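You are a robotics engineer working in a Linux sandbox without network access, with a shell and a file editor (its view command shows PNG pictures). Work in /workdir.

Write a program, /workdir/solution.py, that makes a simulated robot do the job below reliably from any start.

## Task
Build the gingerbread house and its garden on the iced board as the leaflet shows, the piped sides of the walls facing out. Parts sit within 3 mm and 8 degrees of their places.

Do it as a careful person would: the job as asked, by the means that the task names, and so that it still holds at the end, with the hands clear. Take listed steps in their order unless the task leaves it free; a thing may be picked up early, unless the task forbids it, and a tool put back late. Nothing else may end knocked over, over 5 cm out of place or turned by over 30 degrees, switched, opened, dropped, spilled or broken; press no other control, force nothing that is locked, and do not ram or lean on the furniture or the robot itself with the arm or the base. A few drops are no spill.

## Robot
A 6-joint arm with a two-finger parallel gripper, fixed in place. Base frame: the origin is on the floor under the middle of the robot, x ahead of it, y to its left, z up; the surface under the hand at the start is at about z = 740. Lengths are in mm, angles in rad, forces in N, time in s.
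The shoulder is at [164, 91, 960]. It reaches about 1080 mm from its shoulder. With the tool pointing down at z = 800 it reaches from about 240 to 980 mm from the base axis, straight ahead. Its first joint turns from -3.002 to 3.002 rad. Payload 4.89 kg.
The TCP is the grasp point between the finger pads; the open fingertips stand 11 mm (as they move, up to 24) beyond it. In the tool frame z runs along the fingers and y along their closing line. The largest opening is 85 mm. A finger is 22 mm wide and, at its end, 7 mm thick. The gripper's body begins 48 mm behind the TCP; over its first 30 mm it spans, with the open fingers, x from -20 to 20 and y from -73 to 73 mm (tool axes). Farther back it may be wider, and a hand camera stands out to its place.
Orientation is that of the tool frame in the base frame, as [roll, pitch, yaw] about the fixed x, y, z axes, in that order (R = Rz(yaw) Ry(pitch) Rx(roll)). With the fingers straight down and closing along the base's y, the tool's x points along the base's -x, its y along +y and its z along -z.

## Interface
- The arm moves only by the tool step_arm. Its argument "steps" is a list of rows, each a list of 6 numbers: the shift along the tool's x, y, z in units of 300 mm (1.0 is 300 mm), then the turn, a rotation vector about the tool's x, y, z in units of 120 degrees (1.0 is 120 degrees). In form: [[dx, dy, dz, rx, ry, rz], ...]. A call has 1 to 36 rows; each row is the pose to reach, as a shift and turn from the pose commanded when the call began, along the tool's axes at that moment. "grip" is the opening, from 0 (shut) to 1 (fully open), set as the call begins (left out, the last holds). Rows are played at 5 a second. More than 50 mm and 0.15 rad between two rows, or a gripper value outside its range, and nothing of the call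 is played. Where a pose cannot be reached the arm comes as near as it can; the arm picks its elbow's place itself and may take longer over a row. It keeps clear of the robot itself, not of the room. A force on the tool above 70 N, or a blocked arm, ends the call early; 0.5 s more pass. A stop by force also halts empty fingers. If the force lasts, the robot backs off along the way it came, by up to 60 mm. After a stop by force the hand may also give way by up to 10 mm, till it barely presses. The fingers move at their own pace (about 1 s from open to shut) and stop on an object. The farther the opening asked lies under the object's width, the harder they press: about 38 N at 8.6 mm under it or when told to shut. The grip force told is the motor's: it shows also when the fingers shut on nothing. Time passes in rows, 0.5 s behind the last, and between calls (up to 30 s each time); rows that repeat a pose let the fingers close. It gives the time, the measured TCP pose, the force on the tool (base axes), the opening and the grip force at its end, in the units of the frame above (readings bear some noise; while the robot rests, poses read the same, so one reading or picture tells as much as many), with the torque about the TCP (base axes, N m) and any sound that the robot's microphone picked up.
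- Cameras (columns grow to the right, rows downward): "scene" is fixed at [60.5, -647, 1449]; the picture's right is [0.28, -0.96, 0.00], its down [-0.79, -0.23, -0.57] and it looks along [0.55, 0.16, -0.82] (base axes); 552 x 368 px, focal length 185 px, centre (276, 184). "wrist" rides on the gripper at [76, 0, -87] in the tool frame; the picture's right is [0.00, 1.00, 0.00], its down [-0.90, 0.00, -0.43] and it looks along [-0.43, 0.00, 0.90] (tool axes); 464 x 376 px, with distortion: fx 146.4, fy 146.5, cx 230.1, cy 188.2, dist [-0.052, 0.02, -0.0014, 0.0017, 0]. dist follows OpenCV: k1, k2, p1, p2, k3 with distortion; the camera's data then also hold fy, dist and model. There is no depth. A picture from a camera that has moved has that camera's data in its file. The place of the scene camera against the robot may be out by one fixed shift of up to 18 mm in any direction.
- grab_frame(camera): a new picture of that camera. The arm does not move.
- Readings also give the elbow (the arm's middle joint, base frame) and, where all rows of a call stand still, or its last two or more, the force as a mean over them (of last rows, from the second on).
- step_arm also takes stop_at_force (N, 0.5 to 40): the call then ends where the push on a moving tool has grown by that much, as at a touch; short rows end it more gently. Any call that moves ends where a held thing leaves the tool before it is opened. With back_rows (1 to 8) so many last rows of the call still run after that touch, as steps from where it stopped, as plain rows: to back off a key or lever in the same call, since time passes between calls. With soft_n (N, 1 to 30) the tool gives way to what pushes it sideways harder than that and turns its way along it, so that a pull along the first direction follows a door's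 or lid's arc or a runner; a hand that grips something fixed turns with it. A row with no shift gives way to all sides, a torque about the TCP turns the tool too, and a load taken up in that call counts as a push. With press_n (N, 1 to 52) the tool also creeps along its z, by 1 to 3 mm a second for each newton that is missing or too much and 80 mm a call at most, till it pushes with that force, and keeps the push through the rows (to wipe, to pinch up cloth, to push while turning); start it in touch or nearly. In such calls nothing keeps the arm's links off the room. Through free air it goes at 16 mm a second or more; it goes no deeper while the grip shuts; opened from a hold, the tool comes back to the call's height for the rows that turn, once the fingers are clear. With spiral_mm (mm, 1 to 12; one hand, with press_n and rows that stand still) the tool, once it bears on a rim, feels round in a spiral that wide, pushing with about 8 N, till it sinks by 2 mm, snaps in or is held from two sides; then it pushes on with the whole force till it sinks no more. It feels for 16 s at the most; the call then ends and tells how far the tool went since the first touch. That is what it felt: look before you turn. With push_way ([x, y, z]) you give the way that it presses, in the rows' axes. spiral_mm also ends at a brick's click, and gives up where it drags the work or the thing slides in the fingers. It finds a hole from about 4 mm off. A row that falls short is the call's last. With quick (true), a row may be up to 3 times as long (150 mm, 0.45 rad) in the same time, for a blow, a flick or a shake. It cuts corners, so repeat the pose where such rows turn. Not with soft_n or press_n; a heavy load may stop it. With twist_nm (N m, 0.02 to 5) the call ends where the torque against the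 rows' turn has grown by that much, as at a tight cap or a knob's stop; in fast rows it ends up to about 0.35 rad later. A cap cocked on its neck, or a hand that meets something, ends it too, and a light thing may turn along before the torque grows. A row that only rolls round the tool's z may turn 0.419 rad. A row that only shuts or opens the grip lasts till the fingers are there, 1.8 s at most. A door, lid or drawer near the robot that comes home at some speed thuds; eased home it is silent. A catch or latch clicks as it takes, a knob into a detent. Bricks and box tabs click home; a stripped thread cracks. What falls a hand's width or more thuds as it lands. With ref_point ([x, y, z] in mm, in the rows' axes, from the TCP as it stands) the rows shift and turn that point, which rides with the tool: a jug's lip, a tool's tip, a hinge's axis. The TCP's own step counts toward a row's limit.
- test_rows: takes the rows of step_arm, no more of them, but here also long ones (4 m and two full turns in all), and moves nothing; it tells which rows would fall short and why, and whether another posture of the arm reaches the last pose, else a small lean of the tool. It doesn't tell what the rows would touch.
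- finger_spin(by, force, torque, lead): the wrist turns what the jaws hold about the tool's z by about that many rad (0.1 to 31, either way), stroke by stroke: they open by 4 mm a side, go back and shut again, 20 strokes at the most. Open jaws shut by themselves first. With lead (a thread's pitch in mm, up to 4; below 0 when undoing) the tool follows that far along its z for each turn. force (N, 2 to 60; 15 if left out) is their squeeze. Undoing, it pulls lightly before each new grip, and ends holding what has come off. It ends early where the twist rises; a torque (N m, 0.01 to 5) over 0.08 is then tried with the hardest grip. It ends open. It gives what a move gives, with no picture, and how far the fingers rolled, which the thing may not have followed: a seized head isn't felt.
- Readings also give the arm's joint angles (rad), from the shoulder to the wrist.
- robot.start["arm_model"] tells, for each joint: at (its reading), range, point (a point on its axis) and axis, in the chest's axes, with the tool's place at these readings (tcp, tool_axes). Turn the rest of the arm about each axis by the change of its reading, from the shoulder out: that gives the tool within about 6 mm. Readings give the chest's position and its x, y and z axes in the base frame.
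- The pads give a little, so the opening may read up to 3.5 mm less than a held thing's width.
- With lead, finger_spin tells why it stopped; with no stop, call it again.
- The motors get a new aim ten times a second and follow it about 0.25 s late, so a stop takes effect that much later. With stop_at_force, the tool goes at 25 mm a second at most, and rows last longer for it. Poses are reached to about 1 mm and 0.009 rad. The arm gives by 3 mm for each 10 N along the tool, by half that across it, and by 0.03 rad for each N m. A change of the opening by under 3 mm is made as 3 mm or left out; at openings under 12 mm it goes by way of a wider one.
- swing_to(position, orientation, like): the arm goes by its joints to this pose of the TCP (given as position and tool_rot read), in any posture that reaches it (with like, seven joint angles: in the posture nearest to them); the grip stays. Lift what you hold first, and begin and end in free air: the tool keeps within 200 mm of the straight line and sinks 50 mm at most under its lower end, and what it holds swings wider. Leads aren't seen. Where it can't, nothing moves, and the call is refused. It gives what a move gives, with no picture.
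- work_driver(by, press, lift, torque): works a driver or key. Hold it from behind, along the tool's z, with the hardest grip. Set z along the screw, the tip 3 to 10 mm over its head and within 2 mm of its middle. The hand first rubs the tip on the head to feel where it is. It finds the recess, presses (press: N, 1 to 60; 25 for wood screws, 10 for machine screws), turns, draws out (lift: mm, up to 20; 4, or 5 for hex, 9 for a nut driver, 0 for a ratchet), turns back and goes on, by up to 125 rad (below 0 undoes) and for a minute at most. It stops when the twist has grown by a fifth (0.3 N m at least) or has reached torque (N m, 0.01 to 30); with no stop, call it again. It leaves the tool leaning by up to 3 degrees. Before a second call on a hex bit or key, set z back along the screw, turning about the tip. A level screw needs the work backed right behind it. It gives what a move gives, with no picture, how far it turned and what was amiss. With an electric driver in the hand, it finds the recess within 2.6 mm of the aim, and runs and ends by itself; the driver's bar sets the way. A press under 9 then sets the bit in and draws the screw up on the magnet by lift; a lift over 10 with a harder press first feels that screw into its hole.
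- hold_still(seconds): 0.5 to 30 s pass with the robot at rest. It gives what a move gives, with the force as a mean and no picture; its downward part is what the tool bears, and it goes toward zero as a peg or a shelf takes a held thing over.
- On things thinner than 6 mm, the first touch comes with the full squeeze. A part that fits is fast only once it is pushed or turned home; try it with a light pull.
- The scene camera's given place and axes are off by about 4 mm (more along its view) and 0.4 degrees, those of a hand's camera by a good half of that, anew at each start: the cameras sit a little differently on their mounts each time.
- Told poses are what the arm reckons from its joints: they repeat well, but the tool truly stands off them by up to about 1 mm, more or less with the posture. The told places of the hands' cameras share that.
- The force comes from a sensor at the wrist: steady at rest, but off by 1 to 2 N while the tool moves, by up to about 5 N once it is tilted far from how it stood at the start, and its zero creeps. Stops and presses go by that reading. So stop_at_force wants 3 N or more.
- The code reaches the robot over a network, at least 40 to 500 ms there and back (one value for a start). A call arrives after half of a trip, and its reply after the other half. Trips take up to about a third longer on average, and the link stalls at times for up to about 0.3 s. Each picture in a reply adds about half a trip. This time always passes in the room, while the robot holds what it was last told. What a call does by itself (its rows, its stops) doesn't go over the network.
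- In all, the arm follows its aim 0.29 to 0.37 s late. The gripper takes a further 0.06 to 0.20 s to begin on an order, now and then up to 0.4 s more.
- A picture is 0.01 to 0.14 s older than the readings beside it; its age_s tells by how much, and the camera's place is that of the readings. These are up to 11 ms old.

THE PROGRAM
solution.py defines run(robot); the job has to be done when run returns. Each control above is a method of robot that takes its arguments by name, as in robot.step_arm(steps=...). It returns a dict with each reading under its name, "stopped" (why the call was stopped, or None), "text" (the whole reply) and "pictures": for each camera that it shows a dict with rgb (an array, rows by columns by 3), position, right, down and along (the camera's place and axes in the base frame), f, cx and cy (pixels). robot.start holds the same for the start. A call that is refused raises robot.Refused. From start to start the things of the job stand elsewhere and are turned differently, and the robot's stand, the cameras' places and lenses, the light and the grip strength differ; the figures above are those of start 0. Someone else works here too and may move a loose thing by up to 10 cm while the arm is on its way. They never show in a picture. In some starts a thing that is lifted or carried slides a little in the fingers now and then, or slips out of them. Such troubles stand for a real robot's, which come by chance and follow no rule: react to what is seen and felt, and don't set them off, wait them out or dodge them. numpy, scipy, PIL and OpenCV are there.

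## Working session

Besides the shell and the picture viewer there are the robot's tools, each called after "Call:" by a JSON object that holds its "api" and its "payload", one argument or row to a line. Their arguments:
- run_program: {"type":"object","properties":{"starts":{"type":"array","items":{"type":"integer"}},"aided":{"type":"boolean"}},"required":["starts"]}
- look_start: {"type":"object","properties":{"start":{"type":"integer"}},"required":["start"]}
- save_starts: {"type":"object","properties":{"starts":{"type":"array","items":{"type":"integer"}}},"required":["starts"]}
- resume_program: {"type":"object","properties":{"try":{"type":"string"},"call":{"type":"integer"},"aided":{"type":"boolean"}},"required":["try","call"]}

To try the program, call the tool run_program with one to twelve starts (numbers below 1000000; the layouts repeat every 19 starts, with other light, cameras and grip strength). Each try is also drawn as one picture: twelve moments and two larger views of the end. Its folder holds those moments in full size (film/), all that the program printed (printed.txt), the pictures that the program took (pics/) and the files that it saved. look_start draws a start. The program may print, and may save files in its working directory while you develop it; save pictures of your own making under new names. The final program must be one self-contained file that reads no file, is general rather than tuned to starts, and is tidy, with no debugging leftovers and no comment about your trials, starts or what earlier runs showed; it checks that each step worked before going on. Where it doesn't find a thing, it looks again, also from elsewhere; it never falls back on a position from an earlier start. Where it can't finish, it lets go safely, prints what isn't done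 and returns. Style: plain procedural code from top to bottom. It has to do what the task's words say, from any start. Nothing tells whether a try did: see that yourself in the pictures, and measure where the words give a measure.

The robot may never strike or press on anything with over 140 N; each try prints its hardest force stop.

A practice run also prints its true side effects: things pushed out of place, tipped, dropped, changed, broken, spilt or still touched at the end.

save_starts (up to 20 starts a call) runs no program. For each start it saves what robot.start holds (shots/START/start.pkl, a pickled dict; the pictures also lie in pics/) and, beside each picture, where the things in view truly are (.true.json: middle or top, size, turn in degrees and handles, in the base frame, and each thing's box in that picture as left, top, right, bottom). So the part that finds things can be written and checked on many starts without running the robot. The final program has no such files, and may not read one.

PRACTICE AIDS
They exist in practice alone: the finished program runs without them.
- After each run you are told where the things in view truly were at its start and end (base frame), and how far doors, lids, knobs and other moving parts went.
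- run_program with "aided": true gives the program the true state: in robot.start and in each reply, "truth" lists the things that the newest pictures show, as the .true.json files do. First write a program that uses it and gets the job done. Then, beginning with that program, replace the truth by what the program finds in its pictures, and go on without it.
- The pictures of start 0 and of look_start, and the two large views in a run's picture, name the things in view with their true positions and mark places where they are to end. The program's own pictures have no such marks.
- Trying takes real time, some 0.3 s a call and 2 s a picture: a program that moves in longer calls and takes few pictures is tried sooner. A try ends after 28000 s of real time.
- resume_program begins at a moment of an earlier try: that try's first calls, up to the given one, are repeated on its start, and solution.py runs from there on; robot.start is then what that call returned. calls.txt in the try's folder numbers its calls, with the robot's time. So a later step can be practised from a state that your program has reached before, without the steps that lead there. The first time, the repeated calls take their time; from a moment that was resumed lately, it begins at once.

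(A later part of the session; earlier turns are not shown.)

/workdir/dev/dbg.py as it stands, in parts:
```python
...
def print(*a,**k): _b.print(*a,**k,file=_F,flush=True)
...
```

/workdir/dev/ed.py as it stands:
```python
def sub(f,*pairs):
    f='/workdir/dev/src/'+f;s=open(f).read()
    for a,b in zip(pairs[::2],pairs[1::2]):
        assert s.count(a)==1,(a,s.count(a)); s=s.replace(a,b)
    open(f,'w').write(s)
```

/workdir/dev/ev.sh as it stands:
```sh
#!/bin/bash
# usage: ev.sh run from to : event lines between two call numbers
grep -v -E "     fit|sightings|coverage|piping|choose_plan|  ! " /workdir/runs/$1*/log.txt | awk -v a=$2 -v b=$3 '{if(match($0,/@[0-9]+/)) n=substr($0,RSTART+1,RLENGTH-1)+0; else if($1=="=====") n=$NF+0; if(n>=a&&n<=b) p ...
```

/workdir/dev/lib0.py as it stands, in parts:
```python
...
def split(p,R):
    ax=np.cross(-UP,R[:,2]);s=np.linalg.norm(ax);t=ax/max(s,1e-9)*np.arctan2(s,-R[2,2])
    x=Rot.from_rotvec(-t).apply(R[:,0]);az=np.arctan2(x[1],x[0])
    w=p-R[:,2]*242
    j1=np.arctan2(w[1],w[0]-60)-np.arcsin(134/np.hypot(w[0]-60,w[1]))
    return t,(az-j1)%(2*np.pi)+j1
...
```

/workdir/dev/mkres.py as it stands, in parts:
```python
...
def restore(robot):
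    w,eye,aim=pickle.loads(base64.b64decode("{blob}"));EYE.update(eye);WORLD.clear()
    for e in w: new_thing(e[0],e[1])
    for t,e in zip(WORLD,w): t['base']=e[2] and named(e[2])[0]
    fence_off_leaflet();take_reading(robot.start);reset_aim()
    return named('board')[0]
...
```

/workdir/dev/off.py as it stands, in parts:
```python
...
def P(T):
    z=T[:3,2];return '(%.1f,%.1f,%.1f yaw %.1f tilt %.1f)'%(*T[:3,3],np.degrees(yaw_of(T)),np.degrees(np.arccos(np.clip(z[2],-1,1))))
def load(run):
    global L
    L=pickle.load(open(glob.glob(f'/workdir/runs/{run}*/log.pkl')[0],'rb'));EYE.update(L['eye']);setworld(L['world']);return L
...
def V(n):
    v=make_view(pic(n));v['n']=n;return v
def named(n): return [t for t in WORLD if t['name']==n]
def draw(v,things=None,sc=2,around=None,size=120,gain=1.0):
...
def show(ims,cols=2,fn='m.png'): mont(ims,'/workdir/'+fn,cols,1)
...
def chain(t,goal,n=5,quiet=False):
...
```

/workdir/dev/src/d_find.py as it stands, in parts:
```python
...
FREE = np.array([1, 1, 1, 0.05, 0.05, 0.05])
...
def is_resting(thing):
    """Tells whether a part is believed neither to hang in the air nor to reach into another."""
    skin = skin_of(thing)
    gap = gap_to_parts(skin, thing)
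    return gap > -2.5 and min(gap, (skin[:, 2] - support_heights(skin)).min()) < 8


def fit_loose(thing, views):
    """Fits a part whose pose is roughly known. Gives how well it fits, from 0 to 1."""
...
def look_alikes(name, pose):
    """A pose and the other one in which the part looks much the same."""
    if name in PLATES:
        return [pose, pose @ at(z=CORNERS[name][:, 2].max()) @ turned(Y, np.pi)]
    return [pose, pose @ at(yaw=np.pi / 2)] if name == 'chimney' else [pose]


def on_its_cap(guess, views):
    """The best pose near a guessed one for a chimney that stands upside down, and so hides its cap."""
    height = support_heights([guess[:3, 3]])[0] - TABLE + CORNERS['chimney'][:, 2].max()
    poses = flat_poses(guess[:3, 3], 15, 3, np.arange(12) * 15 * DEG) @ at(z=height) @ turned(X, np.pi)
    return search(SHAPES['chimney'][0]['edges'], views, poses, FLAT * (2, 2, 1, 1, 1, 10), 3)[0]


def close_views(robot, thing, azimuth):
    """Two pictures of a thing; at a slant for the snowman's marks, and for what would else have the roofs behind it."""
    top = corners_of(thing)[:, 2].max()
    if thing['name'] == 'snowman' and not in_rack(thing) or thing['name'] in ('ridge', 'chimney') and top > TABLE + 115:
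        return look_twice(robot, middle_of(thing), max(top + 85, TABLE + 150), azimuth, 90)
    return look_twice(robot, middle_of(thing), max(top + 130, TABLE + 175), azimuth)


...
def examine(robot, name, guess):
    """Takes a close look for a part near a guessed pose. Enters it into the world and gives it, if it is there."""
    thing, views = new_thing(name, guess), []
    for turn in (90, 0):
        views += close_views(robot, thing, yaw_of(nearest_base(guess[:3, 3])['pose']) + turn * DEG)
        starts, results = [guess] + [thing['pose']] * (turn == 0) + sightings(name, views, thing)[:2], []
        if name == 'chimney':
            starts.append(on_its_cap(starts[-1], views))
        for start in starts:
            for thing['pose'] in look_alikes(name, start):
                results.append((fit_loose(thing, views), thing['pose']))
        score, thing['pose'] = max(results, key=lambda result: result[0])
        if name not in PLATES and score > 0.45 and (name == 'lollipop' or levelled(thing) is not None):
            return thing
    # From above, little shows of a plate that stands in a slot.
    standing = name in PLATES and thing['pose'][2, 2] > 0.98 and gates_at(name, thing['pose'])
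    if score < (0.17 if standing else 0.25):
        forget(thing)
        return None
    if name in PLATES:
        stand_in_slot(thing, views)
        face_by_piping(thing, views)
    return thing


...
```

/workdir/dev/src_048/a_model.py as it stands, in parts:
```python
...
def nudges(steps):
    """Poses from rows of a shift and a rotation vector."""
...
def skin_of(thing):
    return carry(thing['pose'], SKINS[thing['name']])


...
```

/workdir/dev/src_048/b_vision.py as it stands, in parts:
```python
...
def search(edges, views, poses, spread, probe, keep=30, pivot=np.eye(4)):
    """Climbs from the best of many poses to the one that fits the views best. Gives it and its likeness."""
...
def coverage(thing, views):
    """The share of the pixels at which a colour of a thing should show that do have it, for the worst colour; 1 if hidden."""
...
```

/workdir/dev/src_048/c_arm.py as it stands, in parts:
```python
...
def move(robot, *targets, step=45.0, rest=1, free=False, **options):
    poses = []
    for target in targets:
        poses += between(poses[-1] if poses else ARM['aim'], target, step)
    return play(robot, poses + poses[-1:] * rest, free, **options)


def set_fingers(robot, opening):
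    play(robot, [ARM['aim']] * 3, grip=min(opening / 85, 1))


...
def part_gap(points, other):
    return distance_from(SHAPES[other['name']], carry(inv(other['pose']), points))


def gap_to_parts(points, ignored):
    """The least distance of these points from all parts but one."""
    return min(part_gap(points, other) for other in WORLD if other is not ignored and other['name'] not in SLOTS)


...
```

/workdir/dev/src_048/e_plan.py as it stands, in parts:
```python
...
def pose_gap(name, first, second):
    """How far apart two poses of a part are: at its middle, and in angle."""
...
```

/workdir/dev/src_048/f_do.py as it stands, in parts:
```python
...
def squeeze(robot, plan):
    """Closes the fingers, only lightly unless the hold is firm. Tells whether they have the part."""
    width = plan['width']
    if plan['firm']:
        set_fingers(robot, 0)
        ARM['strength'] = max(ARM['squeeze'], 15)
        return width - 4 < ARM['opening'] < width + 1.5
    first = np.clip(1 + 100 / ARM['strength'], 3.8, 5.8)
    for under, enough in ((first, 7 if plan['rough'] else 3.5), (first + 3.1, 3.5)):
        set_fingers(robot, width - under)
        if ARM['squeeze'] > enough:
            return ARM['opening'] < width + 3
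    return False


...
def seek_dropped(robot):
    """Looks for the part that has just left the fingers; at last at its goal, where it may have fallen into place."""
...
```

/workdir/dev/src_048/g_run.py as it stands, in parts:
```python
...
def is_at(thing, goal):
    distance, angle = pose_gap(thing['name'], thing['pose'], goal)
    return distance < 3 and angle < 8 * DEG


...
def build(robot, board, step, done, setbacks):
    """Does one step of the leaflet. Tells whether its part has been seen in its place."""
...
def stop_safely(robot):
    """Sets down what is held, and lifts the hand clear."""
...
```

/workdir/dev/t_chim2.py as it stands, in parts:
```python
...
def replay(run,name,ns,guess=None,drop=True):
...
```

Call:
{"api": "resume_program", "payload": {
  "try": "048_start360",
  "call": 279
}}

```text
start 360: the program ran to its end; ended at 728 s after 31 calls; force stops 0; side effects: none; picture: runs/052_start360/film.png
truly, at the start (base frame, mm): iced board middle [532.0, -368.0, 750.0], turned -135.0 degrees; biscuit door middle [685.0, -168.0, 769.0], turned -131.0 degrees; ridge biscuit middle [214.0, -561.0, 762.0], turned -135.0 degrees; biscuit chimney middle [645.0, -157.0, 771.0], turned 96.0 degrees; iced snowman middle [359.0, -486.0, 775.0], turned -135.0 degrees; biscuit wall middle [828.0, -88.0, 777.0], turned -131.0 degrees; doorway gable middle [870.0, -131.0, 789.0], turned -131.0 degrees; roof biscuit middle [673.0, -10.0, 764.0], turned 33.0 degrees; forked tree half middle [781.0, -232.0, 779.0], turned -131.0 degrees; pointed tree half middle [736.0, -193.0, 784.0], turned -131.0 degrees; gingerbread man middle [727.0, -119.0, 778.0], turned -131.0 degrees; biscuit fence middle [793.0, -44.0, 763.0],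 turned -131.0 degrees; biscuit wall middle [288.0, -635.0, 777.0], turned -135.0 degrees; window gable middle [334.0, -674.0, 789.0], turned -135.0 degrees; roof biscuit middle [114.0, -541.0, 764.0], turned -102.0 degrees; forked tree half middle [430.0, -578.0, 779.0], turned -135.0 degrees
truly, at the end (base frame, mm): iced board middle [532.0, -368.0, 750.0], turned -135.0 degrees; ridge biscuit middle [568.0, -404.0, 851.0], turned -45.0 degrees; biscuit chimney middle [568.0, -403.0, 872.0], turned 45.0 degrees; iced snowman middle [359.0, -487.0, 775.0], turned -135.0 degrees; roof biscuit middle [543.0, -430.0, 836.0], turned -45.0 degrees; forked tree half middle [781.0, -233.0, 779.0], turned -131.0 degrees; pointed tree half middle [736.0, -193.0, 784.0], turned -131.0 degrees; gingerbread man middle [727.0, -119.0, 778.0], turned -131.0 degrees; biscuit fence middle [793.0, -44.0, 763.0], turned -131.0 degrees; biscuit wall middle [542.0, -429.0, 783.0], turned -45.0 degrees; window gable middle [597.0, -431.0, 805.0], turned 45.0 degrees; roof biscuit middle [595.0, -376.0, 836.0], turned -45.0 degrees; forked tree half middle [430.0, -579.0, 779.0], turned -135.0 degrees; pointed tree half middle [388.0, -536.0, 784.0], turned -135.0 degrees; gingerbread man middle [313.0, -533.0, 778.0], turned -135.0 degrees; biscuit fence middle [243.0, -603.0, 763.0], turned -135.0 degrees
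5.5 5.5 4.7 5.5 4.7
5 4.1 39.6 3.6 39.5
4.5 3.6 5.5 3.6 5.9
4 3.6 39.4 3.6 40.3
3.5 3.6 39.2 3.6 39.7
7 6.0 0.1 6.0 0.0
4 4.3 0.1 4.3 0.1
6.5 6.7 0.0 6.7 0.0
3.4 3.6 39.9 3.6 39.9
0 3.6 39.6 3.6 39.9
3.2 3.6 18.6 3.6 18.0
```

```bash
cd /workdir; cat > solution.py <<'E'
def run(robot):
    r = robot.hold_still(seconds=0.5)
    print(r['opening'], r['finger_force'])
E
cat dev/t_chim2.py; cat dev/ed.py
```

```text
"""replays examine() on logged pictures"""
exec(open('dev/off.py').read())
def replay(run,name,ns,guess=None,drop=True):
    load(run); at_pic(ns[0]); ts=named(name)
    if guess is None: guess=ts[-1]['pose']
    forget(ts[-1])
    it=iter([[V(n) for n in ns[:2]],[V(n) for n in ns[2:]]])
    globals()['close_views']=lambda *a: next(it)
    sc=[]; f=fit_loose
    def g(t,v): r=f(t,v); sc.append((round(float(r),2),P(t['pose']))); return r
    globals()['fit_loose']=g
    t0=time.time(); t=examine(None,name,guess); globals()['fit_loose']=f
    print(run,ns,t and P(t['pose']),'%.0fs'%(time.time()-t0),sorted(sc)[::-1][:3]); return t
if __name__=='__main__':
    replay('047_start340','chimney',[42,44,46,48]); replay('047_start340','chimney',[68,70,72,74]); replay('047_start340','chimney',[80,82,84,86])
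    for ns in ([225,227,229,231],[233,235,237,239],[213,215,217,219]): t=replay('047_start339','chimney',ns)
    board=named('board')[0]; print(chain(t,board['pose']@LEAFLET[8][1])[0])
    load('047_start340')
    for ns in ([51,53],[55,57],[60,62],[64,66],[76,78]):
        at_pic(ns[-1]); [forget(t) for t in named('chimney')]; print(ns,[P(p) for p in sightings('chimney',[V(n) for n in ns])])
def sub(f,*pairs):
    f='/workdir/dev/src/'+f;s=open(f).read()
    for a,b in zip(pairs[::2],pairs[1::2]):
        assert s.count(a)==1,(a,s.count(a)); s=s.replace(a,b)
    open(f,'w').write(s)
```

Call:
{"api": "resume_program", "payload": {
  "try": "048_start360",
  "call": 298
}}

```text
start 360: the program ran to its end; ended at 689 s after 1 calls; force stops 0; side effects: none; picture: runs/053_start360/film.png
truly, at the start (base frame, mm): iced board middle [532.0, -368.0, 750.0], turned -135.0 degrees; biscuit door middle [685.0, -168.0, 769.0], turned -131.0 degrees; ridge biscuit middle [214.0, -561.0, 762.0], turned -135.0 degrees; biscuit chimney middle [645.0, -157.0, 771.0], turned 96.0 degrees; iced snowman middle [359.0, -486.0, 775.0], turned -135.0 degrees; biscuit wall middle [828.0, -88.0, 777.0], turned -131.0 degrees; doorway gable middle [870.0, -131.0, 789.0], turned -131.0 degrees; roof biscuit middle [673.0, -10.0, 764.0], turned 33.0 degrees; forked tree half middle [781.0, -232.0, 779.0], turned -131.0 degrees; pointed tree half middle [736.0, -193.0, 784.0], turned -131.0 degrees; gingerbread man middle [727.0, -119.0, 778.0], turned -131.0 degrees; biscuit fence middle [793.0, -44.0, 763.0], turned -131.0 degrees; biscuit wall middle [288.0, -635.0, 777.0], turned -135.0 degrees; window gable middle [334.0, -674.0, 789.0], turned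 -135.0 degrees; roof biscuit middle [114.0, -541.0, 764.0], turned -102.0 degrees; forked tree half middle [430.0, -578.0, 779.0], turned -135.0 degrees
truly, at the end (base frame, mm): iced board middle [532.0, -368.0, 750.0], turned -135.0 degrees; ridge biscuit middle [568.0, -404.0, 851.0], turned -45.0 degrees; biscuit chimney middle [568.0, -403.0, 872.0], turned 45.0 degrees; iced snowman middle [359.0, -487.0, 775.0], turned -135.0 degrees; roof biscuit middle [543.0, -430.0, 836.0], turned -45.0 degrees; forked tree half middle [781.0, -233.0, 779.0], turned -131.0 degrees; pointed tree half middle [736.0, -193.0, 784.0], turned -131.0 degrees; gingerbread man middle [727.0, -119.0, 778.0], turned -131.0 degrees; biscuit fence middle [793.0, -44.0, 763.0], turned -131.0 degrees; pink lollipop middle [558.0, -80.0, 754.0], turned 178.0 degrees; roof biscuit middle [595.0, -376.0, 836.0], turned -45.0 degrees; forked tree half middle [498.0, -489.0, 785.0], turned -135.0 degrees; pointed tree half middle [388.0, -536.0, 784.0], turned -135.0 degrees; gingerbread man middle [313.0, -533.0, 778.0], turned -135.0 degrees; biscuit fence middle [243.0, -603.0, 763.0], turned -135.0 degrees; blue biscuit rack middle [750.0, -93.0, 747.0], turned -131.0 degrees
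14.9 0.1
```

```bash
cd /workdir; cat > solution.py <<'E'
def run(robot):
    for seq in ((5.5, 2.4), (0, 3.05), (0, 3.3), (0, 3.6), (0, 4.0), (0, 4.5), (0, 3.05), (5.5, 1.0), (4.0, 7.1, 4.0), (0, 2), (0, 1)):
        out = []
        for g in seq:
            r = robot.step_arm(steps=[[0]*6]*3, grip=g/85)
            r2 = robot.hold_still(seconds=2)
            out.append((g, r['opening'], r['finger_force'], r2['opening'], r2['finger_force']))
        print(out)
        robot.step_arm(steps=[[0]*6]*3, grip=15/85)
    robot.step_arm(steps=[[0,0,-0.13,0,0,0],[0,0,-0.26,0,0,0]])
E
```

```text
(no output)
```

Call:
{"api": "resume_program", "payload": {
  "try": "048_start360",
  "call": 298
}}

```text
start 360: the program ran to its end; ended at 814 s after 58 calls; force stops 0; side effects: none; picture: runs/054_start360/film.png
truly, at the start (base frame, mm): iced board middle [532.0, -368.0, 750.0], turned -135.0 degrees; biscuit door middle [685.0, -168.0, 769.0], turned -131.0 degrees; ridge biscuit middle [214.0, -561.0, 762.0], turned -135.0 degrees; biscuit chimney middle [645.0, -157.0, 771.0], turned 96.0 degrees; iced snowman middle [359.0, -486.0, 775.0], turned -135.0 degrees; biscuit wall middle [828.0, -88.0, 777.0], turned -131.0 degrees; doorway gable middle [870.0, -131.0, 789.0], turned -131.0 degrees; roof biscuit middle [673.0, -10.0, 764.0], turned 33.0 degrees; forked tree half middle [781.0, -232.0, 779.0], turned -131.0 degrees; pointed tree half middle [736.0, -193.0, 784.0], turned -131.0 degrees; gingerbread man middle [727.0, -119.0, 778.0], turned -131.0 degrees; biscuit fence middle [793.0, -44.0, 763.0], turned -131.0 degrees; biscuit wall middle [288.0, -635.0, 777.0], turned -135.0 degrees; window gable middle [334.0, -674.0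, 789.0], turned -135.0 degrees; roof biscuit middle [114.0, -541.0, 764.0], turned -102.0 degrees; forked tree half middle [430.0, -578.0, 779.0], turned -135.0 degrees
truly, at the end (base frame, mm): iced board middle [532.0, -368.0, 750.0], turned -135.0 degrees; ridge biscuit middle [568.0, -404.0, 851.0], turned -45.0 degrees; biscuit chimney middle [568.0, -403.0, 872.0], turned 45.0 degrees; iced snowman middle [359.0, -487.0, 775.0], turned -135.0 degrees; biscuit wall middle [595.0, -376.0, 783.0], turned 135.0 degrees; roof biscuit middle [543.0, -430.0, 836.0], turned -45.0 degrees; forked tree half middle [782.0, -233.0, 779.0], turned -131.0 degrees; pointed tree half middle [736.0, -193.0, 784.0], turned -131.0 degrees; gingerbread man middle [727.0, -119.0, 778.0], turned -131.0 degrees; biscuit fence middle [793.0, -44.0, 763.0], turned -131.0 degrees; pink lollipop middle [557.0, -80.0, 754.0], turned 177.0 degrees; window gable middle [597.0, -431.0, 805.0], turned 45.0 degrees; roof biscuit middle [595.0, -376.0, 836.0], turned -45.0 degrees; forked tree half middle [498.0, -489.0, 785.0], turned -135.0 degrees; pointed tree half middle [388.0, -536.0, 784.0], turned -135.0 degrees; gingerbread man middle [313.0, -533.0, 778.0], turned -135.0 degrees
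[(5.5, 6.0, 0.2, 6.0, 0.2), (2.4, 4.1, 39.8, 4.1, 40.0)]
[(0, 4.1, 40.5, 4.1, 40.6), (3.05, 4.1, 19.4, 4.1, 19.2)]
[(0, 4.1, 41.2, 4.1, 40.5), (3.3, 4.1, 18.5, 4.1, 19.0)]
[(0, 4.1, 40.4, 4.1, 40.5), (3.6, 4.1, 14.4, 4.1, 15.1)]
[(0, 4.1, 40.7, 4.1, 40.5), (4.0, 4.3, 10.7, 4.3, 10.7)]
[(0, 4.1, 40.5, 4.1, 40.8), (4.5, 4.3, 10.9, 4.3, 10.3)]
[(0, 4.1, 40.7, 4.1, 40.6), (3.05, 4.1, 18.8, 4.1, 19.1)]
[(5.5, 6.0, 0.1, 6.0, 0.0), (1.0, 4.1, 40.4, 4.1, 40.7)]
[(4.0, 4.1, 40.9, 4.1, 40.8), (7.1, 7.7, 0.1, 7.7, 0.1), (4.0, 4.1, 40.4, 4.1, 41.2)]
[(0, 4.1, 40.8, 4.1, 40.7), (2, 4.1, 24.1, 4.1, 23.0)]
[(0, 4.1, 40.5, 4.1, 41.0), (1, 4.1, 40.5, 4.1, 41.1)]
```

```bash
cd /workdir; python3 - <<'E'
exec(open('dev/ed.py').read())
sub('d_find.py',"""            starts.append(on_its_cap(starts[-1], views))
""","""            starts += [on_its_cap(starts[-1], views), askew(guess, views)]
""","""def close_views(""",'''def askew(guess, views):
    """The best pose near a guessed one for a chimney that may be tilted, found by its cap."""
    poses = guess @ nudges(RANDOM.normal(size=(6000, 6)) * FREE * (4, 4, 4, 6, 6, 3))
    return search(EDGES['chimney'], views, poses, FREE * 1.5, 3)[0]


def close_views(''')
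E
cat > /tmp/a.py <<'E'
exec(open('dev/t_chim2.py').read().split("if __name__")[0])
for k in range(3):
    t=replay('048_start339','chimney',[221,223,225,227])
ims=[]
for n in (221,223,225,227):
    ims.append(draw(V(n),[t],3,(461,-394,880),110))
show(ims,4)
board=named('board')[0]; print(chain(t,board['pose']@LEAFLET[8][1])[0])
E
python3 /tmp/a.py; sed -n '/^def holds/,/^def choose_hold/p' dev/src/e_plan.py | head -150
```

```text
048_start339 [221, 223, 225, 227] (464.9,-390.0,876.7 yaw 140.6 tilt 30.9) 6s [(0.57, '(464.9,-390.0,876.7 yaw 140.6 tilt 30.9)'), (0.55, '(464.8,-389.8,876.6 yaw 140.6 tilt 31.1)'), (0.51, '(464.9,-390.1,876.9 yaw 143.1 tilt 31.2)')]
048_start339 [221, 223, 225, 227] (464.7,-389.8,876.6 yaw 140.6 tilt 31.0) 7s [(0.56, '(464.7,-389.8,876.6 yaw 140.6 tilt 31.0)'), (0.55, '(465.2,-390.5,877.1 yaw 141.3 tilt 30.8)'), (0.53, '(465.0,-390.1,876.8 yaw 141.5 tilt 30.6)')]
048_start339 [221, 223, 225, 227] (464.5,-390.6,876.1 yaw -127.0 tilt 32.4) 6s [(0.57, '(464.5,-390.6,876.1 yaw -127.0 tilt 32.4)'), (0.56, '(464.8,-389.8,876.6 yaw 140.6 tilt 31.1)'), (0.56, '(464.7,-389.8,876.6 yaw 140.6 tilt 31.0)')]
  1s True cost 4.0 w 20 tips [0.3 0.  2.5] appr [ 0.17  0.   -0.98] lean 22->10 goal (460.3,-393.9,872.0 yaw -39.3 tilt 0.0)
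True
def holds(name, pose):
    """All holds on a part at a pose, each with the hand either way round."""
    found = lollipop_holds(pose) if name == 'lollipop' else fixed_holds(name)
    return found + [{**one, 'hand': one['hand'] * (-1, -1, 1, 1)} for one in found]


# ---------------------------------------------------------------- choosing a hold and a place

def opening_for(width):
    return min(width + 9, 85)


@lru_cache(maxsize=None)
def swept_hand(width):
    """Points of the open hand on its way in."""
    return np.vstack([hand_points(opening_for(width)) - Z * back for back in (0, 12, 28)])


def fits_hand(name, option):
    """Tells whether the hand gets round the part itself."""
    width = option['width']
    tips = [(x, side * width / 2, tip_length(width)) for x in range(-11, 12, 2) for side in (1, -1)]
    return (distance_from(SHAPES[name], carry(option['hand'], swept_hand(width))) > 1
            and distance_from(SHAPES[name], carry(option['hand'], np.vstack([hand_points(width), tips]))) > -1.1)


def strain(tool, width, thing, heights, least=0.8):
    """A cost for the little room that the hand has at a pose, and for failures there; infinite if it cannot get there."""
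    if not all(reachable(pose) for pose in (tool, raised(tool, 25), tool @ at(z=-40))) or height_over(heights, wrist_points(tool)) < 8:
        return np.inf
    room = clearance(carry(tool, np.vstack([swept_hand(width), hand_points(width)])), thing)
    if room < least or clearance(column(carry(tool, hand_points(width)), (15, 35, 60, 90)), thing) < min(least, 0):
        return np.inf
    failures = sum(separation(tool, failed) < 12 for failed in ROOM['failures'])
    return 4 / np.clip(room, 0.8, 8) + 3 * (abs(roll_of(tool) - np.pi) > 150 * DEG) + 4 * failures


def lean_cost(upright):
    """A cost for leaning the tool, given the cosine of its lean."""
    lean = np.arccos(np.clip(upright, -1, 1)) / DEG
    return np.where(lean < 58, (lean / 30) ** 2, np.inf)


def choose_hold(thing, pose, places, rough, shuffle=0.0):
```

View /workdir/m.png

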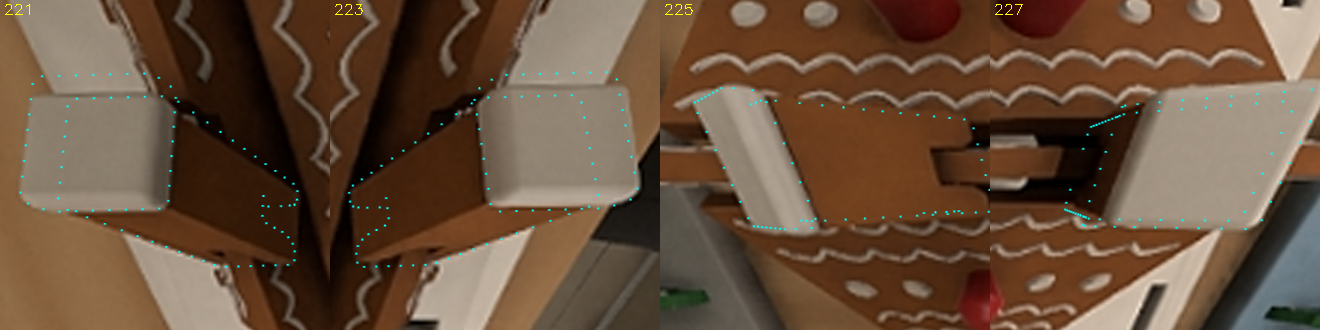

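```bash
cd /workdir; cat > /tmp/a.py <<'E'
exec(open('dev/t_chim2.py').read().split("if __name__")[0])
t=replay('048_start339','chimney',[221,223,225,227])
vs=[V(n) for n in (221,223,225,227)]
p=t['pose']
for q in look_alikes('chimney',p):
    t['pose']=q; s=fit_loose(t,vs); r=named('ridge')[0]
    print(P(t['pose']),round(s,2),gap_to_parts(skin_of(t),t),[ (o['name'],round(part_gap(skin_of(t),o),1),round(part_gap(skin_of(o),t),1)) for o in WORLD if o['name'] in ('ridge','roof')],coverage(t,vs))
E
python3 /tmp/a.py; sed -n '/^def chimney_holds/,/^def lollipop/p;/^def hold(/,/^def /p' dev/src/e_plan.py; sed -n '/^def choose_hold/,$p' dev/src/e_plan.py | head -75
```

```text
048_start339 [221, 223, 225, 227] (464.9,-390.0,876.7 yaw 140.6 tilt 30.9) 7s [(0.57, '(464.9,-390.0,876.7 yaw 140.6 tilt 30.9)'), (0.55, '(464.8,-389.8,876.6 yaw 140.6 tilt 31.1)'), (0.51, '(464.9,-390.1,876.9 yaw 143.1 tilt 31.2)')]
(464.8,-389.9,876.6 yaw 140.5 tilt 30.8) 0.58 -0.678107359548676 [('ridge', np.float64(-0.7), np.float64(-0.8)), ('roof', np.float64(2.1), np.float64(2.1)), ('roof', np.float64(2.5), np.float64(2.4))] 0.9164664149216157
(464.5,-390.6,876.1 yaw -126.7 tilt 32.5) 0.34 -2.566689817434508 [('ridge', np.float64(-2.6), np.float64(-3.0)), ('roof', np.float64(2.1), np.float64(2.5)), ('roof', np.float64(1.4), np.float64(1.8))] 0.9298039676018311
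def hold(cost, point, closing, approach, width, depth=0.0, aside=0.0, firm=False, rough=0):
    """A hold with fingers that close along one direction and point along another, given in the part's frame.

    The point lies between the pads, depth behind the fingertips and aside of their middle.
    A firm hold bears the full squeeze. A rough one (1) is good only for setting the part down for a better one,
    and one with the very corners of the fingers (2) is a last resort for that.
    """
    pinch = frame(point, np.column_stack([np.cross(closing, approach), closing, approach]))
    return {'cost': cost, 'pinch': pinch, 'hand': pinch @ at(-aside, 0, depth - tip_length(width)),
            'width': width, 'firm': firm, 'rough': rough}


def spun(vector, axis, degrees):
def choose_hold(thing, pose, places, rough, shuffle=0.0):
    """The best plan to take a part from a pose and set it down at one of the places (cost, pose), or None."""
    options = [option for option in holds(thing['name'], pose) if option['rough'] <= rough]
    hands, goals = np.array([option['hand'] for option in options]), np.array([goal for _, goal in places])
    bounds = (np.array([option['cost'] for option in options]) + RANDOM.uniform(0, shuffle, len(options))
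              + lean_cost(-hands[:, :3, 2] @ pose[2, :3]) + lean_cost(-goals[:, 2, :3] @ hands[:, :3, 2].T)
              + np.array([[cost] for cost, _ in places])).T
    heights, best, least = skyline(thing), None, np.inf
    for k in np.argsort(bounds.min(1)):
        if bounds[k].min() + 1 >= least:
            break
        option, tool = options[k], pose @ hands[k]
        taking = strain(tool, option['width'], thing, heights)
        if taking == np.inf or not fits_hand(thing['name'], option):
            continue
        for g in np.argsort(bounds[k])[:40]:
            if bounds[k, g] + taking + 0.5 >= least:
                break
            there = goals[g] @ hands[k]
            cost = bounds[k, g] + taking + strain(there, option['width'], thing, heights) + abs(roll_of(tool) - roll_of(there)) / 10
            if cost < least:
                best, least = {**option, 'cost': cost, 'tool': tool, 'goal': goals[g]}, cost
    return best


def stood(name, attitude):
    """The attitude moved to stand on the origin, and the length along x of what would be inside a slot."""
    skin = carry(attitude, SKINS[name])
    foot = skin[skin[:, 2] < skin[:, 2].min() + SLOT_DEPTH - 0.5]
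    return at(*-(foot.min(0) + foot.max(0))[:2] / 2, -foot[:, 2].min()) @ attitude, np.ptp(foot[:, 0])


def side_stances(name):
    """The attitudes, other than on its foot, in which a flat part can stand in a slot along x."""
    if name == 'roof':
        return [pointing((0, 0, 0), Y, Z), pointing((0, 0, 0), Y, -Z)]
    hull = cv2.convexHull(SHAPES[name][0]['outline'])[:, 0] - centroid(name)[::2]
    sides = [(a, unit(b - a), np.linalg.norm(b - a)) for a, b in zip(hull, np.roll(hull, -1, 0))]
    return [turned(Y, np.arctan2(way[1], way[0])) for a, way, length in sides if 4 < -a @ way < length - 4 and way[0] < 0.99]


def if_free(thing, base, cost, pose):
    """A list with the place (cost, pose) on a rack or the board, or an empty one if other things are in the way."""
    skin = carry(pose, SKINS[thing['name']])
    room = min(part_gap(skin, other) for other in WORLD if other is not thing and other is not base)
    return [(cost + 15 / room + np.linalg.norm(pose[:3, 3] - thing['pose'][:3, 3]) / 300, pose)] if room > 5 else []


def slot_places(thing, attitudes, tight=False):
    """The free slots of the racks, the tight or the roomy ones, in which a part can stand in one of the attitudes."""
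    return [place for stance, foot in (stood(thing['name'], attitude) for attitude in attitudes)
            for rack in racks() for x, y, length, _ in SLOTS[rack['name']] if length > foot + 0.9 and (length < foot + 8) == tight
            for yaw in (0, np.pi) for place in if_free(thing, rack, 0, rack['pose'] @ at(x, y, RACK_TOP - SLOT_DEPTH, yaw) @ stance)]


def flat_places(thing, attitudes):
    """The free places on the front of the racks and the board at which a part can lie in one of the attitudes."""
    spots = [(rack, x, -95) for rack in racks() for x in (-45, 0, 45)] + [(base, -5, -62) for base in bases() if base['name'] == 'board']
    return [place for stance, _ in (stood(thing['name'], attitude) for attitude in attitudes)
            for base, x, y in spots for yaw in range(0, 360, 30)
            for place in if_free(thing, base, 2 * (base['name'] == 'board'), base['pose'] @ at(x, y, TOPS[base['name']], yaw * DEG) @ stance)]


def overhanging_places(thing):
    """The free places on the racks and the board at which a flat plate stands out over the edge, for a deep hold."""
    spots = [(1.5, rack, at(x, -150)) for rack in racks() for x in (-90, -30, 30, 90)]
    spots += [(0, rack, at(130 * side, -105, 0, side * np.pi / 2)) for rack in racks() for side in (1, -1)]
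    spots += [(2, base, at(x, -120)) for base in bases() if base['name'] == 'board' for x in (-60, 0, 60)]
    width, _, height = np.ptp(CORNERS[thing['name']], axis=0)
    stances = [turned(X, np.pi / 2) @ turned(Y, turn * DEG) @ at(yaw=flip) @ at(*-centroid(thing['name']))
               for turn in ((90, -90) if width > height else (0,)) for flip in (0, np.pi)]
    return [place for stance in stances for cost, base, edge in spots
            for place in if_free(thing, base, cost, base['pose'] @ edge @ at(0, 6, TOPS[base['name']] + 3) @ stance)]
```

```bash
cd /workdir; python3 - <<'E'
exec(open('dev/ed.py').read())
sub('d_find.py',"""    gap = gap_to_parts(skin, thing)
    return gap > -2.5""","""    others = [other for other in WORLD if other is not thing and other['name'] not in SLOTS]
    gap = min(gap_to_parts(skin, thing), *(part_gap(skin_of(other), thing) for other in others))
    return gap > -2.5""")
E
cat > /tmp/a.py <<'E'
exec(open('dev/off.py').read())
for d in sorted(glob.glob('runs/04[5-8]_start*')):
    if not os.path.exists(d+'/log.pkl'): continue
    L=pickle.load(open(d+'/log.pkl','rb'))
    for p in L['plans']:
        pl=p['plan']
        if p['name']=='chimney' and pl and pl['goal'][2,3]>860:
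            g=pl['goal']@pl['hand']; hs=[]; n=0
            for k,kw,q,aim,w in L['calls'][p['n']:p['n']+60]:
                if kw.get('stop_at_force')==4: hs.append(round(q['position'][2]-g[2,3],1))
                if hs and 'grip' in kw: break
            aft=[f for f in L['fits'] if f['name']=='chimney' and f['views'][0]>p['n']+8][:1]
            print(d[5:],'w',pl['width'],'lean %.0f'%np.degrees(np.arccos(min(1,-g[2,2]))),hs,aft and (np.round(np.array(pose_gap('chimney',aft[0]['pose'],pl['goal']))*(1,57),1),round(aft[0]['share'],2)))
E
python3 /tmp/a.py | sed 's/np.float64//g;s/array//' | cut -c1-150
```

```text
045_start286 w 22 lean 0 [] (([320.2,  87.3]), (0.03))
045_start289 w 22 lean 0 [(-2.0)] (([175.5, 107.7]), (0.71))
045_start289 w 22 lean 45 [(0.8)] (([0.8, 2.7]), (0.65))
045_start291 w 20 lean 40 [(0.7)] (([1. , 2.6]), (0.6))
046_start305 w 22 lean 0 [(-0.1)] (([1. , 2.8]), (0.66))
046_start307 w 22 lean 0 [(0.5)] (([1.2, 2. ]), (0.62))
046_start308 w 22 lean 0 [(0.7)] (([1.5, 2.3]), (0.5))
046_start310 w 20 lean 40 [(0.2)] (([1.1, 0.5]), (0.65))
046_start312 w 20 lean 45 [(-0.1)] (([2., 1.]), (0.49))
046_start313 w 22 lean 0 [(1.0)] (([1.1, 2. ]), (0.58))
046_start315 w 22 lean 0 [(0.4)] (([1. , 1.8]), (0.65))
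046_start316 w 20 lean 0 [(0.1)] (([0.7, 1.8]), (0.65))
046_start318 w 20 lean 0 [(0.7)] (([0.8, 1.8]), (0.49))
046_start319 w 22 lean 0 [(1.2)] (([1., 1.]), (0.78))
046_start321 w 22 lean 0 [(-0.6)] (([0.7, 1.3]), (0.68))
046_start322 w 22 lean 0 [(-0.4)] (([0.8, 2.3]), (0.63))
047_start313 w 22 lean 0 [(0.7)] (([0.9, 1.8]), (0.67))
047_start315 w 22 lean 0 [(-0.5)] (([1.1, 2. ]), (0.63))
047_start323 w 22 lean 0 [(3.5), (3.6)] (([1.2, 1.3]), (0.63))
047_start325 w 22 lean 0 [(-0.4)] (([2.3, 0.8]), (0.56))
047_start327 w 22 lean 0 [(0.6)] (([0.9, 1.6]), (0.59))
047_start328 w 22 lean 0 [(0.0)] (([1.1, 2.2]), (0.57))
047_start332 w 22 lean 0 [(0.1)] (([0.7, 2.4]), (0.63))
047_start333 w 22 lean 0 [(0.3)] (([1.2, 2.4]), (0.6))
047_start334 w 22 lean 0 [(0.4)] (([1. , 2.5]), (0.65))
047_start337 w 20 lean 0 [(-0.2)] (([1.4, 0.6]), (0.82))
047_start339 w 22 lean 55 [] (([373.4,  60. ]), (0.23))
048_start339 w 22 lean 55 [(4.9), (3.1), (1.9), (0.7)] (([1.3, 0.9]), (0.16))
048_start339 w 20 lean 25 [] (([46. , 64.4]), (0.24))
048_start340 w 22 lean 5 [(0.6)] (([1.1, 2.7]), (0.64))
048_start343 w 22 lean 0 [(0.5)] (([1. , 2.6]), (0.68))
048_start345 w 22 lean 0 [(-0.2)] (([0.9, 2.4]), (0.63))
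048_start348 w 20 lean 45 [(-0.3)] (([1.2, 2.2]), (0.64))
048_start349 w 22 lean 0 [(0.5)] (([0.8, 2.4]), (0.67))
048_start350 w 20 lean 45 [(0.3)] (([1. , 2.8]), (0.64))
048_start354 w 20 lean 0 [(0.7)] (([0.7, 1.9]), (0.72))
048_start355 w 22 lean 55 [(2.0), (1.0)] (([1.1, 2.2]), (0.65))
048_start356 w 20 lean 0 [(0.3)] (([0.9, 0.6]), (0.72))
048_start360 w 22 lean 0 [(0.2)] (([1.1, 2.7]), (0.64))
048_start363 w 22 lean 0 [(0.3)] (([0.9, 0.5]), (0.74))
```

```bash
cd /workdir; grep -n "firm" dev/src/e_plan.py | cut -c1-190; python3 - <<'E'
exec(open('dev/ed.py').read())
sub('f_do.py',"""        ARM['strength'] = max(ARM['squeeze'], 15)
        return width - 4 < ARM['opening'] < width + 1.5
""","""        ARM['strength'], gripped = max(ARM['squeeze'], 15), width - 4 < ARM['opening'] < width + 1.5
        if gripped and width == 6 and ARM['strength'] > 36:
            # Strong fingers ease off to about half, or they would crush a biscuit that slides to where it is narrow.
            set_fingers(robot, 3.1)
        return gripped
""")
E
cat dev/mkres.py
```

```text
18:def hold(cost, point, closing, approach, width, depth=0.0, aside=0.0, firm=False, rough=0):
22:    A firm hold bears the full squeeze. A rough one (1) is good only for setting the part down for a better one,
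27:            'width': width, 'firm': firm, 'rough': rough}
48:                    found.append(hold(500 / area + abs(offset) / 8, tips, Y, approach, 6, firm=True))
97:        found += [hold(5 * abs(closing[2]) + 25 / depth + abs(aside) / 6, 0 * Z, closing, spun(down, closing, lean), 18, depth, aside, firm=True)
"""usage: mkres.py RUN CALL extra.py : solution.py for a resume, with the world as it was at the first picture after CALL"""
import sys,glob,pickle,base64,numpy as np
L=pickle.load(open(glob.glob(f'/workdir/runs/{sys.argv[1]}*/log.pkl')[0],'rb'));n=int(sys.argv[2])
w=[c[4] for c in L['calls'][:n] if c[4]][-1]
blob=base64.b64encode(pickle.dumps((w,L['eye'],L['calls'][n][3]))).decode()
src=''.join(open(f).read() for f in sorted(glob.glob('/workdir/dev/src/[a-z]_*.py')))
src+=f'''
import pickle,base64
def named(n): return [t for t in WORLD if t['name']==n]
def restore(robot):
    w,eye,aim=pickle.loads(base64.b64decode("{blob}"));EYE.update(eye);WORLD.clear()
    for e in w: new_thing(e[0],e[1])
    for t,e in zip(WORLD,w): t['base']=e[2] and named(e[2])[0]
    fence_off_leaflet();take_reading(robot.start);reset_aim()
    return named('board')[0]
'''
src+=open(sys.argv[3]).read()
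if len(sys.argv)>4: src+=open('/workdir/dev/dbg.py').read()
open('/workdir/solution.py','w').write(src)
```

```bash
cd /workdir; sed -i 's/    w,eye,aim=pickle.loads/    start_afresh();w,eye,aim=pickle.loads/; s/    fence_off_leaflet();take_reading/    fence_off_leaflet();fence_off_wall();take_reading/' dev/mkres.py
cat > /tmp/x.py <<'E'
def run(robot):
    board=restore(robot)
    move(robot, ARM['aim'] @ at(z=-40))
    done={s:t for s,(n,p,g) in enumerate(LEAFLET) for t in named(n) if is_at(t,board['pose']@p)}
    print(sorted(done))
    for step in (10,11,12,13):
        try: build(robot,board,step,done,0)
        except Dropped: seek_dropped(robot)
    stop_safely(robot)
E
python3 dev/mkres.py 048_start360 298 /tmp/x.py dbg
```

```text
(no output)
```

Call:
{"api": "resume_program", "payload": {
  "try": "048_start360",
  "call": 298
}}

```text
start 360: the program ran to its end; ended at 855 s after 83 calls; force stops 0; side effects: none; picture: runs/055_start360/film.png
truly, at the start (base frame, mm): iced board middle [532.0, -368.0, 750.0], turned -135.0 degrees; biscuit door middle [685.0, -168.0, 769.0], turned -131.0 degrees; ridge biscuit middle [214.0, -561.0, 762.0], turned -135.0 degrees; biscuit chimney middle [645.0, -157.0, 771.0], turned 96.0 degrees; iced snowman middle [359.0, -486.0, 775.0], turned -135.0 degrees; biscuit wall middle [828.0, -88.0, 777.0], turned -131.0 degrees; doorway gable middle [870.0, -131.0, 789.0], turned -131.0 degrees; roof biscuit middle [673.0, -10.0, 764.0], turned 33.0 degrees; forked tree half middle [781.0, -232.0, 779.0], turned -131.0 degrees; pointed tree half middle [736.0, -193.0, 784.0], turned -131.0 degrees; gingerbread man middle [727.0, -119.0, 778.0], turned -131.0 degrees; biscuit fence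 middle [793.0, -44.0, 763.0], turned -131.0 degrees; biscuit wall middle [288.0, -635.0, 777.0], turned -135.0 degrees; window gable middle [334.0, -674.0, 789.0], turned -135.0 degrees; roof biscuit middle [114.0, -541.0, 764.0], turned -102.0 degrees; forked tree half middle [430.0, -578.0, 779.0], turned -135.0 degrees
truly, at the end (base frame, mm): iced board middle [532.0, -368.0, 750.0], turned -135.0 degrees; biscuit door middle [509.0, -371.0, 775.0], turned 135.0 degrees; ridge biscuit middle [568.0, -404.0, 851.0], turned -45.0 degrees; biscuit chimney middle [568.0, -403.0, 872.0], turned 45.0 degrees; iced snowman middle [433.0, -427.0, 781.0], turned -134.0 degrees; doorway gable middle [540.0, -375.0, 805.0], turned -135.0 degrees; roof biscuit middle [543.0, -430.0, 836.0], turned -45.0 degrees; pointed tree half middle [654.0, -332.0, 800.0], turned 136.0 degrees; gingerbread man middle [728.0, -119.0, 778.0], turned -131.0 degrees; biscuit fence middle [793.0, -44.0, 763.0], turned -131.0 degrees; window gable middle [597.0, -431.0, 805.0], turned 45.0 degrees; roof biscuit middle [595.0, -376.0, 836.0], turned -45.0 degrees; forked tree half middle [498.0, -489.0, 785.0], turned -135.0 degrees; pointed tree half middle [499.0, -489.0, 800.0], turned -44.0 degrees; gingerbread man middle [314.0, -533.0, 778.0], turned -135.0 degrees; biscuit fence middle [243.0, -603.0, 763.0], turned -135.0 degrees
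 |   build@82: done [1.2 0.2] 
calls 83 real 189 cpu 6
```

```bash
cd /workdir; dev/ev.sh 055_start360 0 200; cat > /tmp/x.py <<'E'
def run(robot):
    board=restore(robot)
    c=named('chimney')[0]; c['pose']=board['pose']@LEAFLET[8][1]; c['base']=board
    done={s:t for s,(n,p,g) in enumerate(LEAFLET[:8]) for t in named(n) if is_at(t,board['pose']@p)}
    print(sorted(done)); ARM['strength']=21.5
    try: build(robot,board,8,done,0)
    except Dropped: seek_dropped(robot)
    stop_safely(robot)
E
python3 dev/mkres.py 048_start339 215 /tmp/x.py dbg
```

```text
[0, 1, 2, 3, 4, 5, 6, 7, 8, 9]
===== forked tree 1
 plan@5 cost 1.8 w 6 tool (781,-232,803 48/180) goal (652,-331,750 -134/0.0) [10]
 take@10: 4.1 force 19 
 sink@15: 0.2 xy [-0.3 0.2] 
 build@21: done [1.3 0.6] 
===== pointed tree 21
 plan@25 cost 4.9 w 6 tool (388,-536,831 45/179) goal (499,-488,760 -44/0.0) [60, 30]
 take@30: 4.1 force 18 
 sink@36: 3.2 xy [-0. -0.3] 
 build@42: done [1. 0.6] 
===== pointed tree 42
 plan@46 cost 5.2 w 6 tool (736,-193,831 -131/179) goal (652,-332,760 135/0.0) [60, 30]
 take@51: 4.1 force 18 
 sink@56: -0.3 xy [-0. 0.2] 
 build@62: done [0.9 0.7] 
===== snowman 62
 plan@66 cost 1.8 w 6 tool (360,-487,796 45/179) goal (433,-427,750 -134/0.0) [10]
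 take@71: 4.1 force 19 
 sink@76: -0.5 xy [-0.4 -0.3] 
 build@82: done [1.2 0.2] 
EVENTS 
```

Call:
{"api": "resume_program", "payload": {
  "try": "048_start339",
  "call": 215
}}

```text
start 339: the program ran to its end; ended at 490 s after 28 calls; force stops 0; side effects: none; picture: runs/056_start339/film.png
truly, at the start (base frame, mm): iced board middle [492.0, -355.0, 750.0], turned 141.0 degrees; biscuit door middle [628.0, -218.0, 769.0], turned -135.0 degrees; ridge biscuit middle [147.0, -613.0, 762.0], turned -128.0 degrees; biscuit chimney middle [752.0, 21.0, 750.0], turned -47.0 degrees; iced snowman middle [282.0, -522.0, 775.0], turned -128.0 degrees; biscuit wall middle [776.0, -147.0, 777.0], turned -135.0 degrees; doorway gable middle [815.0, -193.0, 789.0], turned -135.0 degrees; roof biscuit middle [660.0, -52.0, 764.0], turned 179.0 degrees; forked tree half middle [720.0, -288.0, 779.0], turned -135.0 degrees; pointed tree half middle [677.0, -246.0, 784.0], turned -135.0 degrees; gingerbread man middle [674.0, -172.0, 778.0], turned -135.0 degrees; biscuit fence middle [745.0, -101.0, 763.0], turned -135.0 degrees; pink lollipop middle [561.0, -129.0, 769.0], turned -135.0 degrees; biscuit wall middle [230.0, -678.0, 777.0], turned -128.0 degrees; window gable middle [280.0, -711.0, 789.0], turned -128.0 degrees; roof biscuit middle [87.0, -539.0, 764.0], turned -128.0 degrees
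truly, at the end (base frame, mm): iced board middle [492.0, -355.0, 750.0], turned 141.0 degrees; ridge biscuit middle [461.0, -394.0, 852.0], turned -129.0 degrees; biscuit chimney middle [460.0, -394.0, 873.0], turned -39.0 degrees; iced snowman middle [282.0, -522.0, 775.0], turned -128.0 degrees; doorway gable middle [486.0, -363.0, 805.0], turned 141.0 degrees; roof biscuit middle [490.0, -418.0, 836.0], turned -129.0 degrees; forked tree half middle [720.0, -289.0, 779.0], turned -135.0 degrees; pointed tree half middle [677.0, -246.0, 784.0], turned -135.0 degrees; gingerbread man middle [674.0, -172.0, 778.0], turned -135.0 degrees; biscuit fence middle [745.0, -101.0, 763.0], turned -135.0 degrees; pink lollipop middle [561.0, -130.0, 769.0], turned -135.0 degrees; window gable middle [436.0, -425.0, 805.0], turned -39.0 degrees; roof biscuit middle [431.0, -371.0, 836.0], turned -129.0 degrees; forked tree half middle [363.0, -604.0, 779.0], turned -128.0 degrees; pointed tree half middle [316.0, -567.0, 784.0], turned -128.0 degrees; gingerbread man middle [242.0, -573.0, 778.0], turned -128.0 degrees
unconf-chim |   build@27: done [1.2 2.2] cpu 9
calls 28 real 58 cpu 10
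```

```bash
cd /workdir; dev/ev.sh 056_start339 0 200
```

```text
[0, 1, 2, 3, 4, 5, 6, 7]
===== chimney 0
 confirm@4: unconf-chim 
 examine@12: chimney (465,-390,876 141/31) None
 plan@12 cost 1.6 w 22 tool (459,-395,899 -128/163) goal (460,-393,872 140/0.0) [15, 10, 5]
 take@16: 21 force 12 
 sink@21: 0.1 xy [-0. -0.1] 
 build@27: done [1.2 2.2]
EVENTS unconf-chim
```

```bash
cd /workdir; cat dev/src/[a-z]_*.py > solution.py; mkdir -p dev/src_057; cp dev/src/[a-z]_*.py dev/src_057/; python3 -m pyflakes solution.py 2>&1 | head; python3 -c "import solution"; grep -n -E "open\(|print\(|import " solution.py; wc -l solution.py
```

```text
python3.13: No module named pyflakes
7:from functools import lru_cache
9:import cv2
10:import numpy as np
11:from scipy.ndimage import gaussian_filter1d
12:from scipy.spatial.transform import Rotation
2152:        print('Stopped:', trouble)
2155:    print('Not in place: ' + ', '.join(left) if left else 'The house and its garden are built.')
2155 solution.py
```

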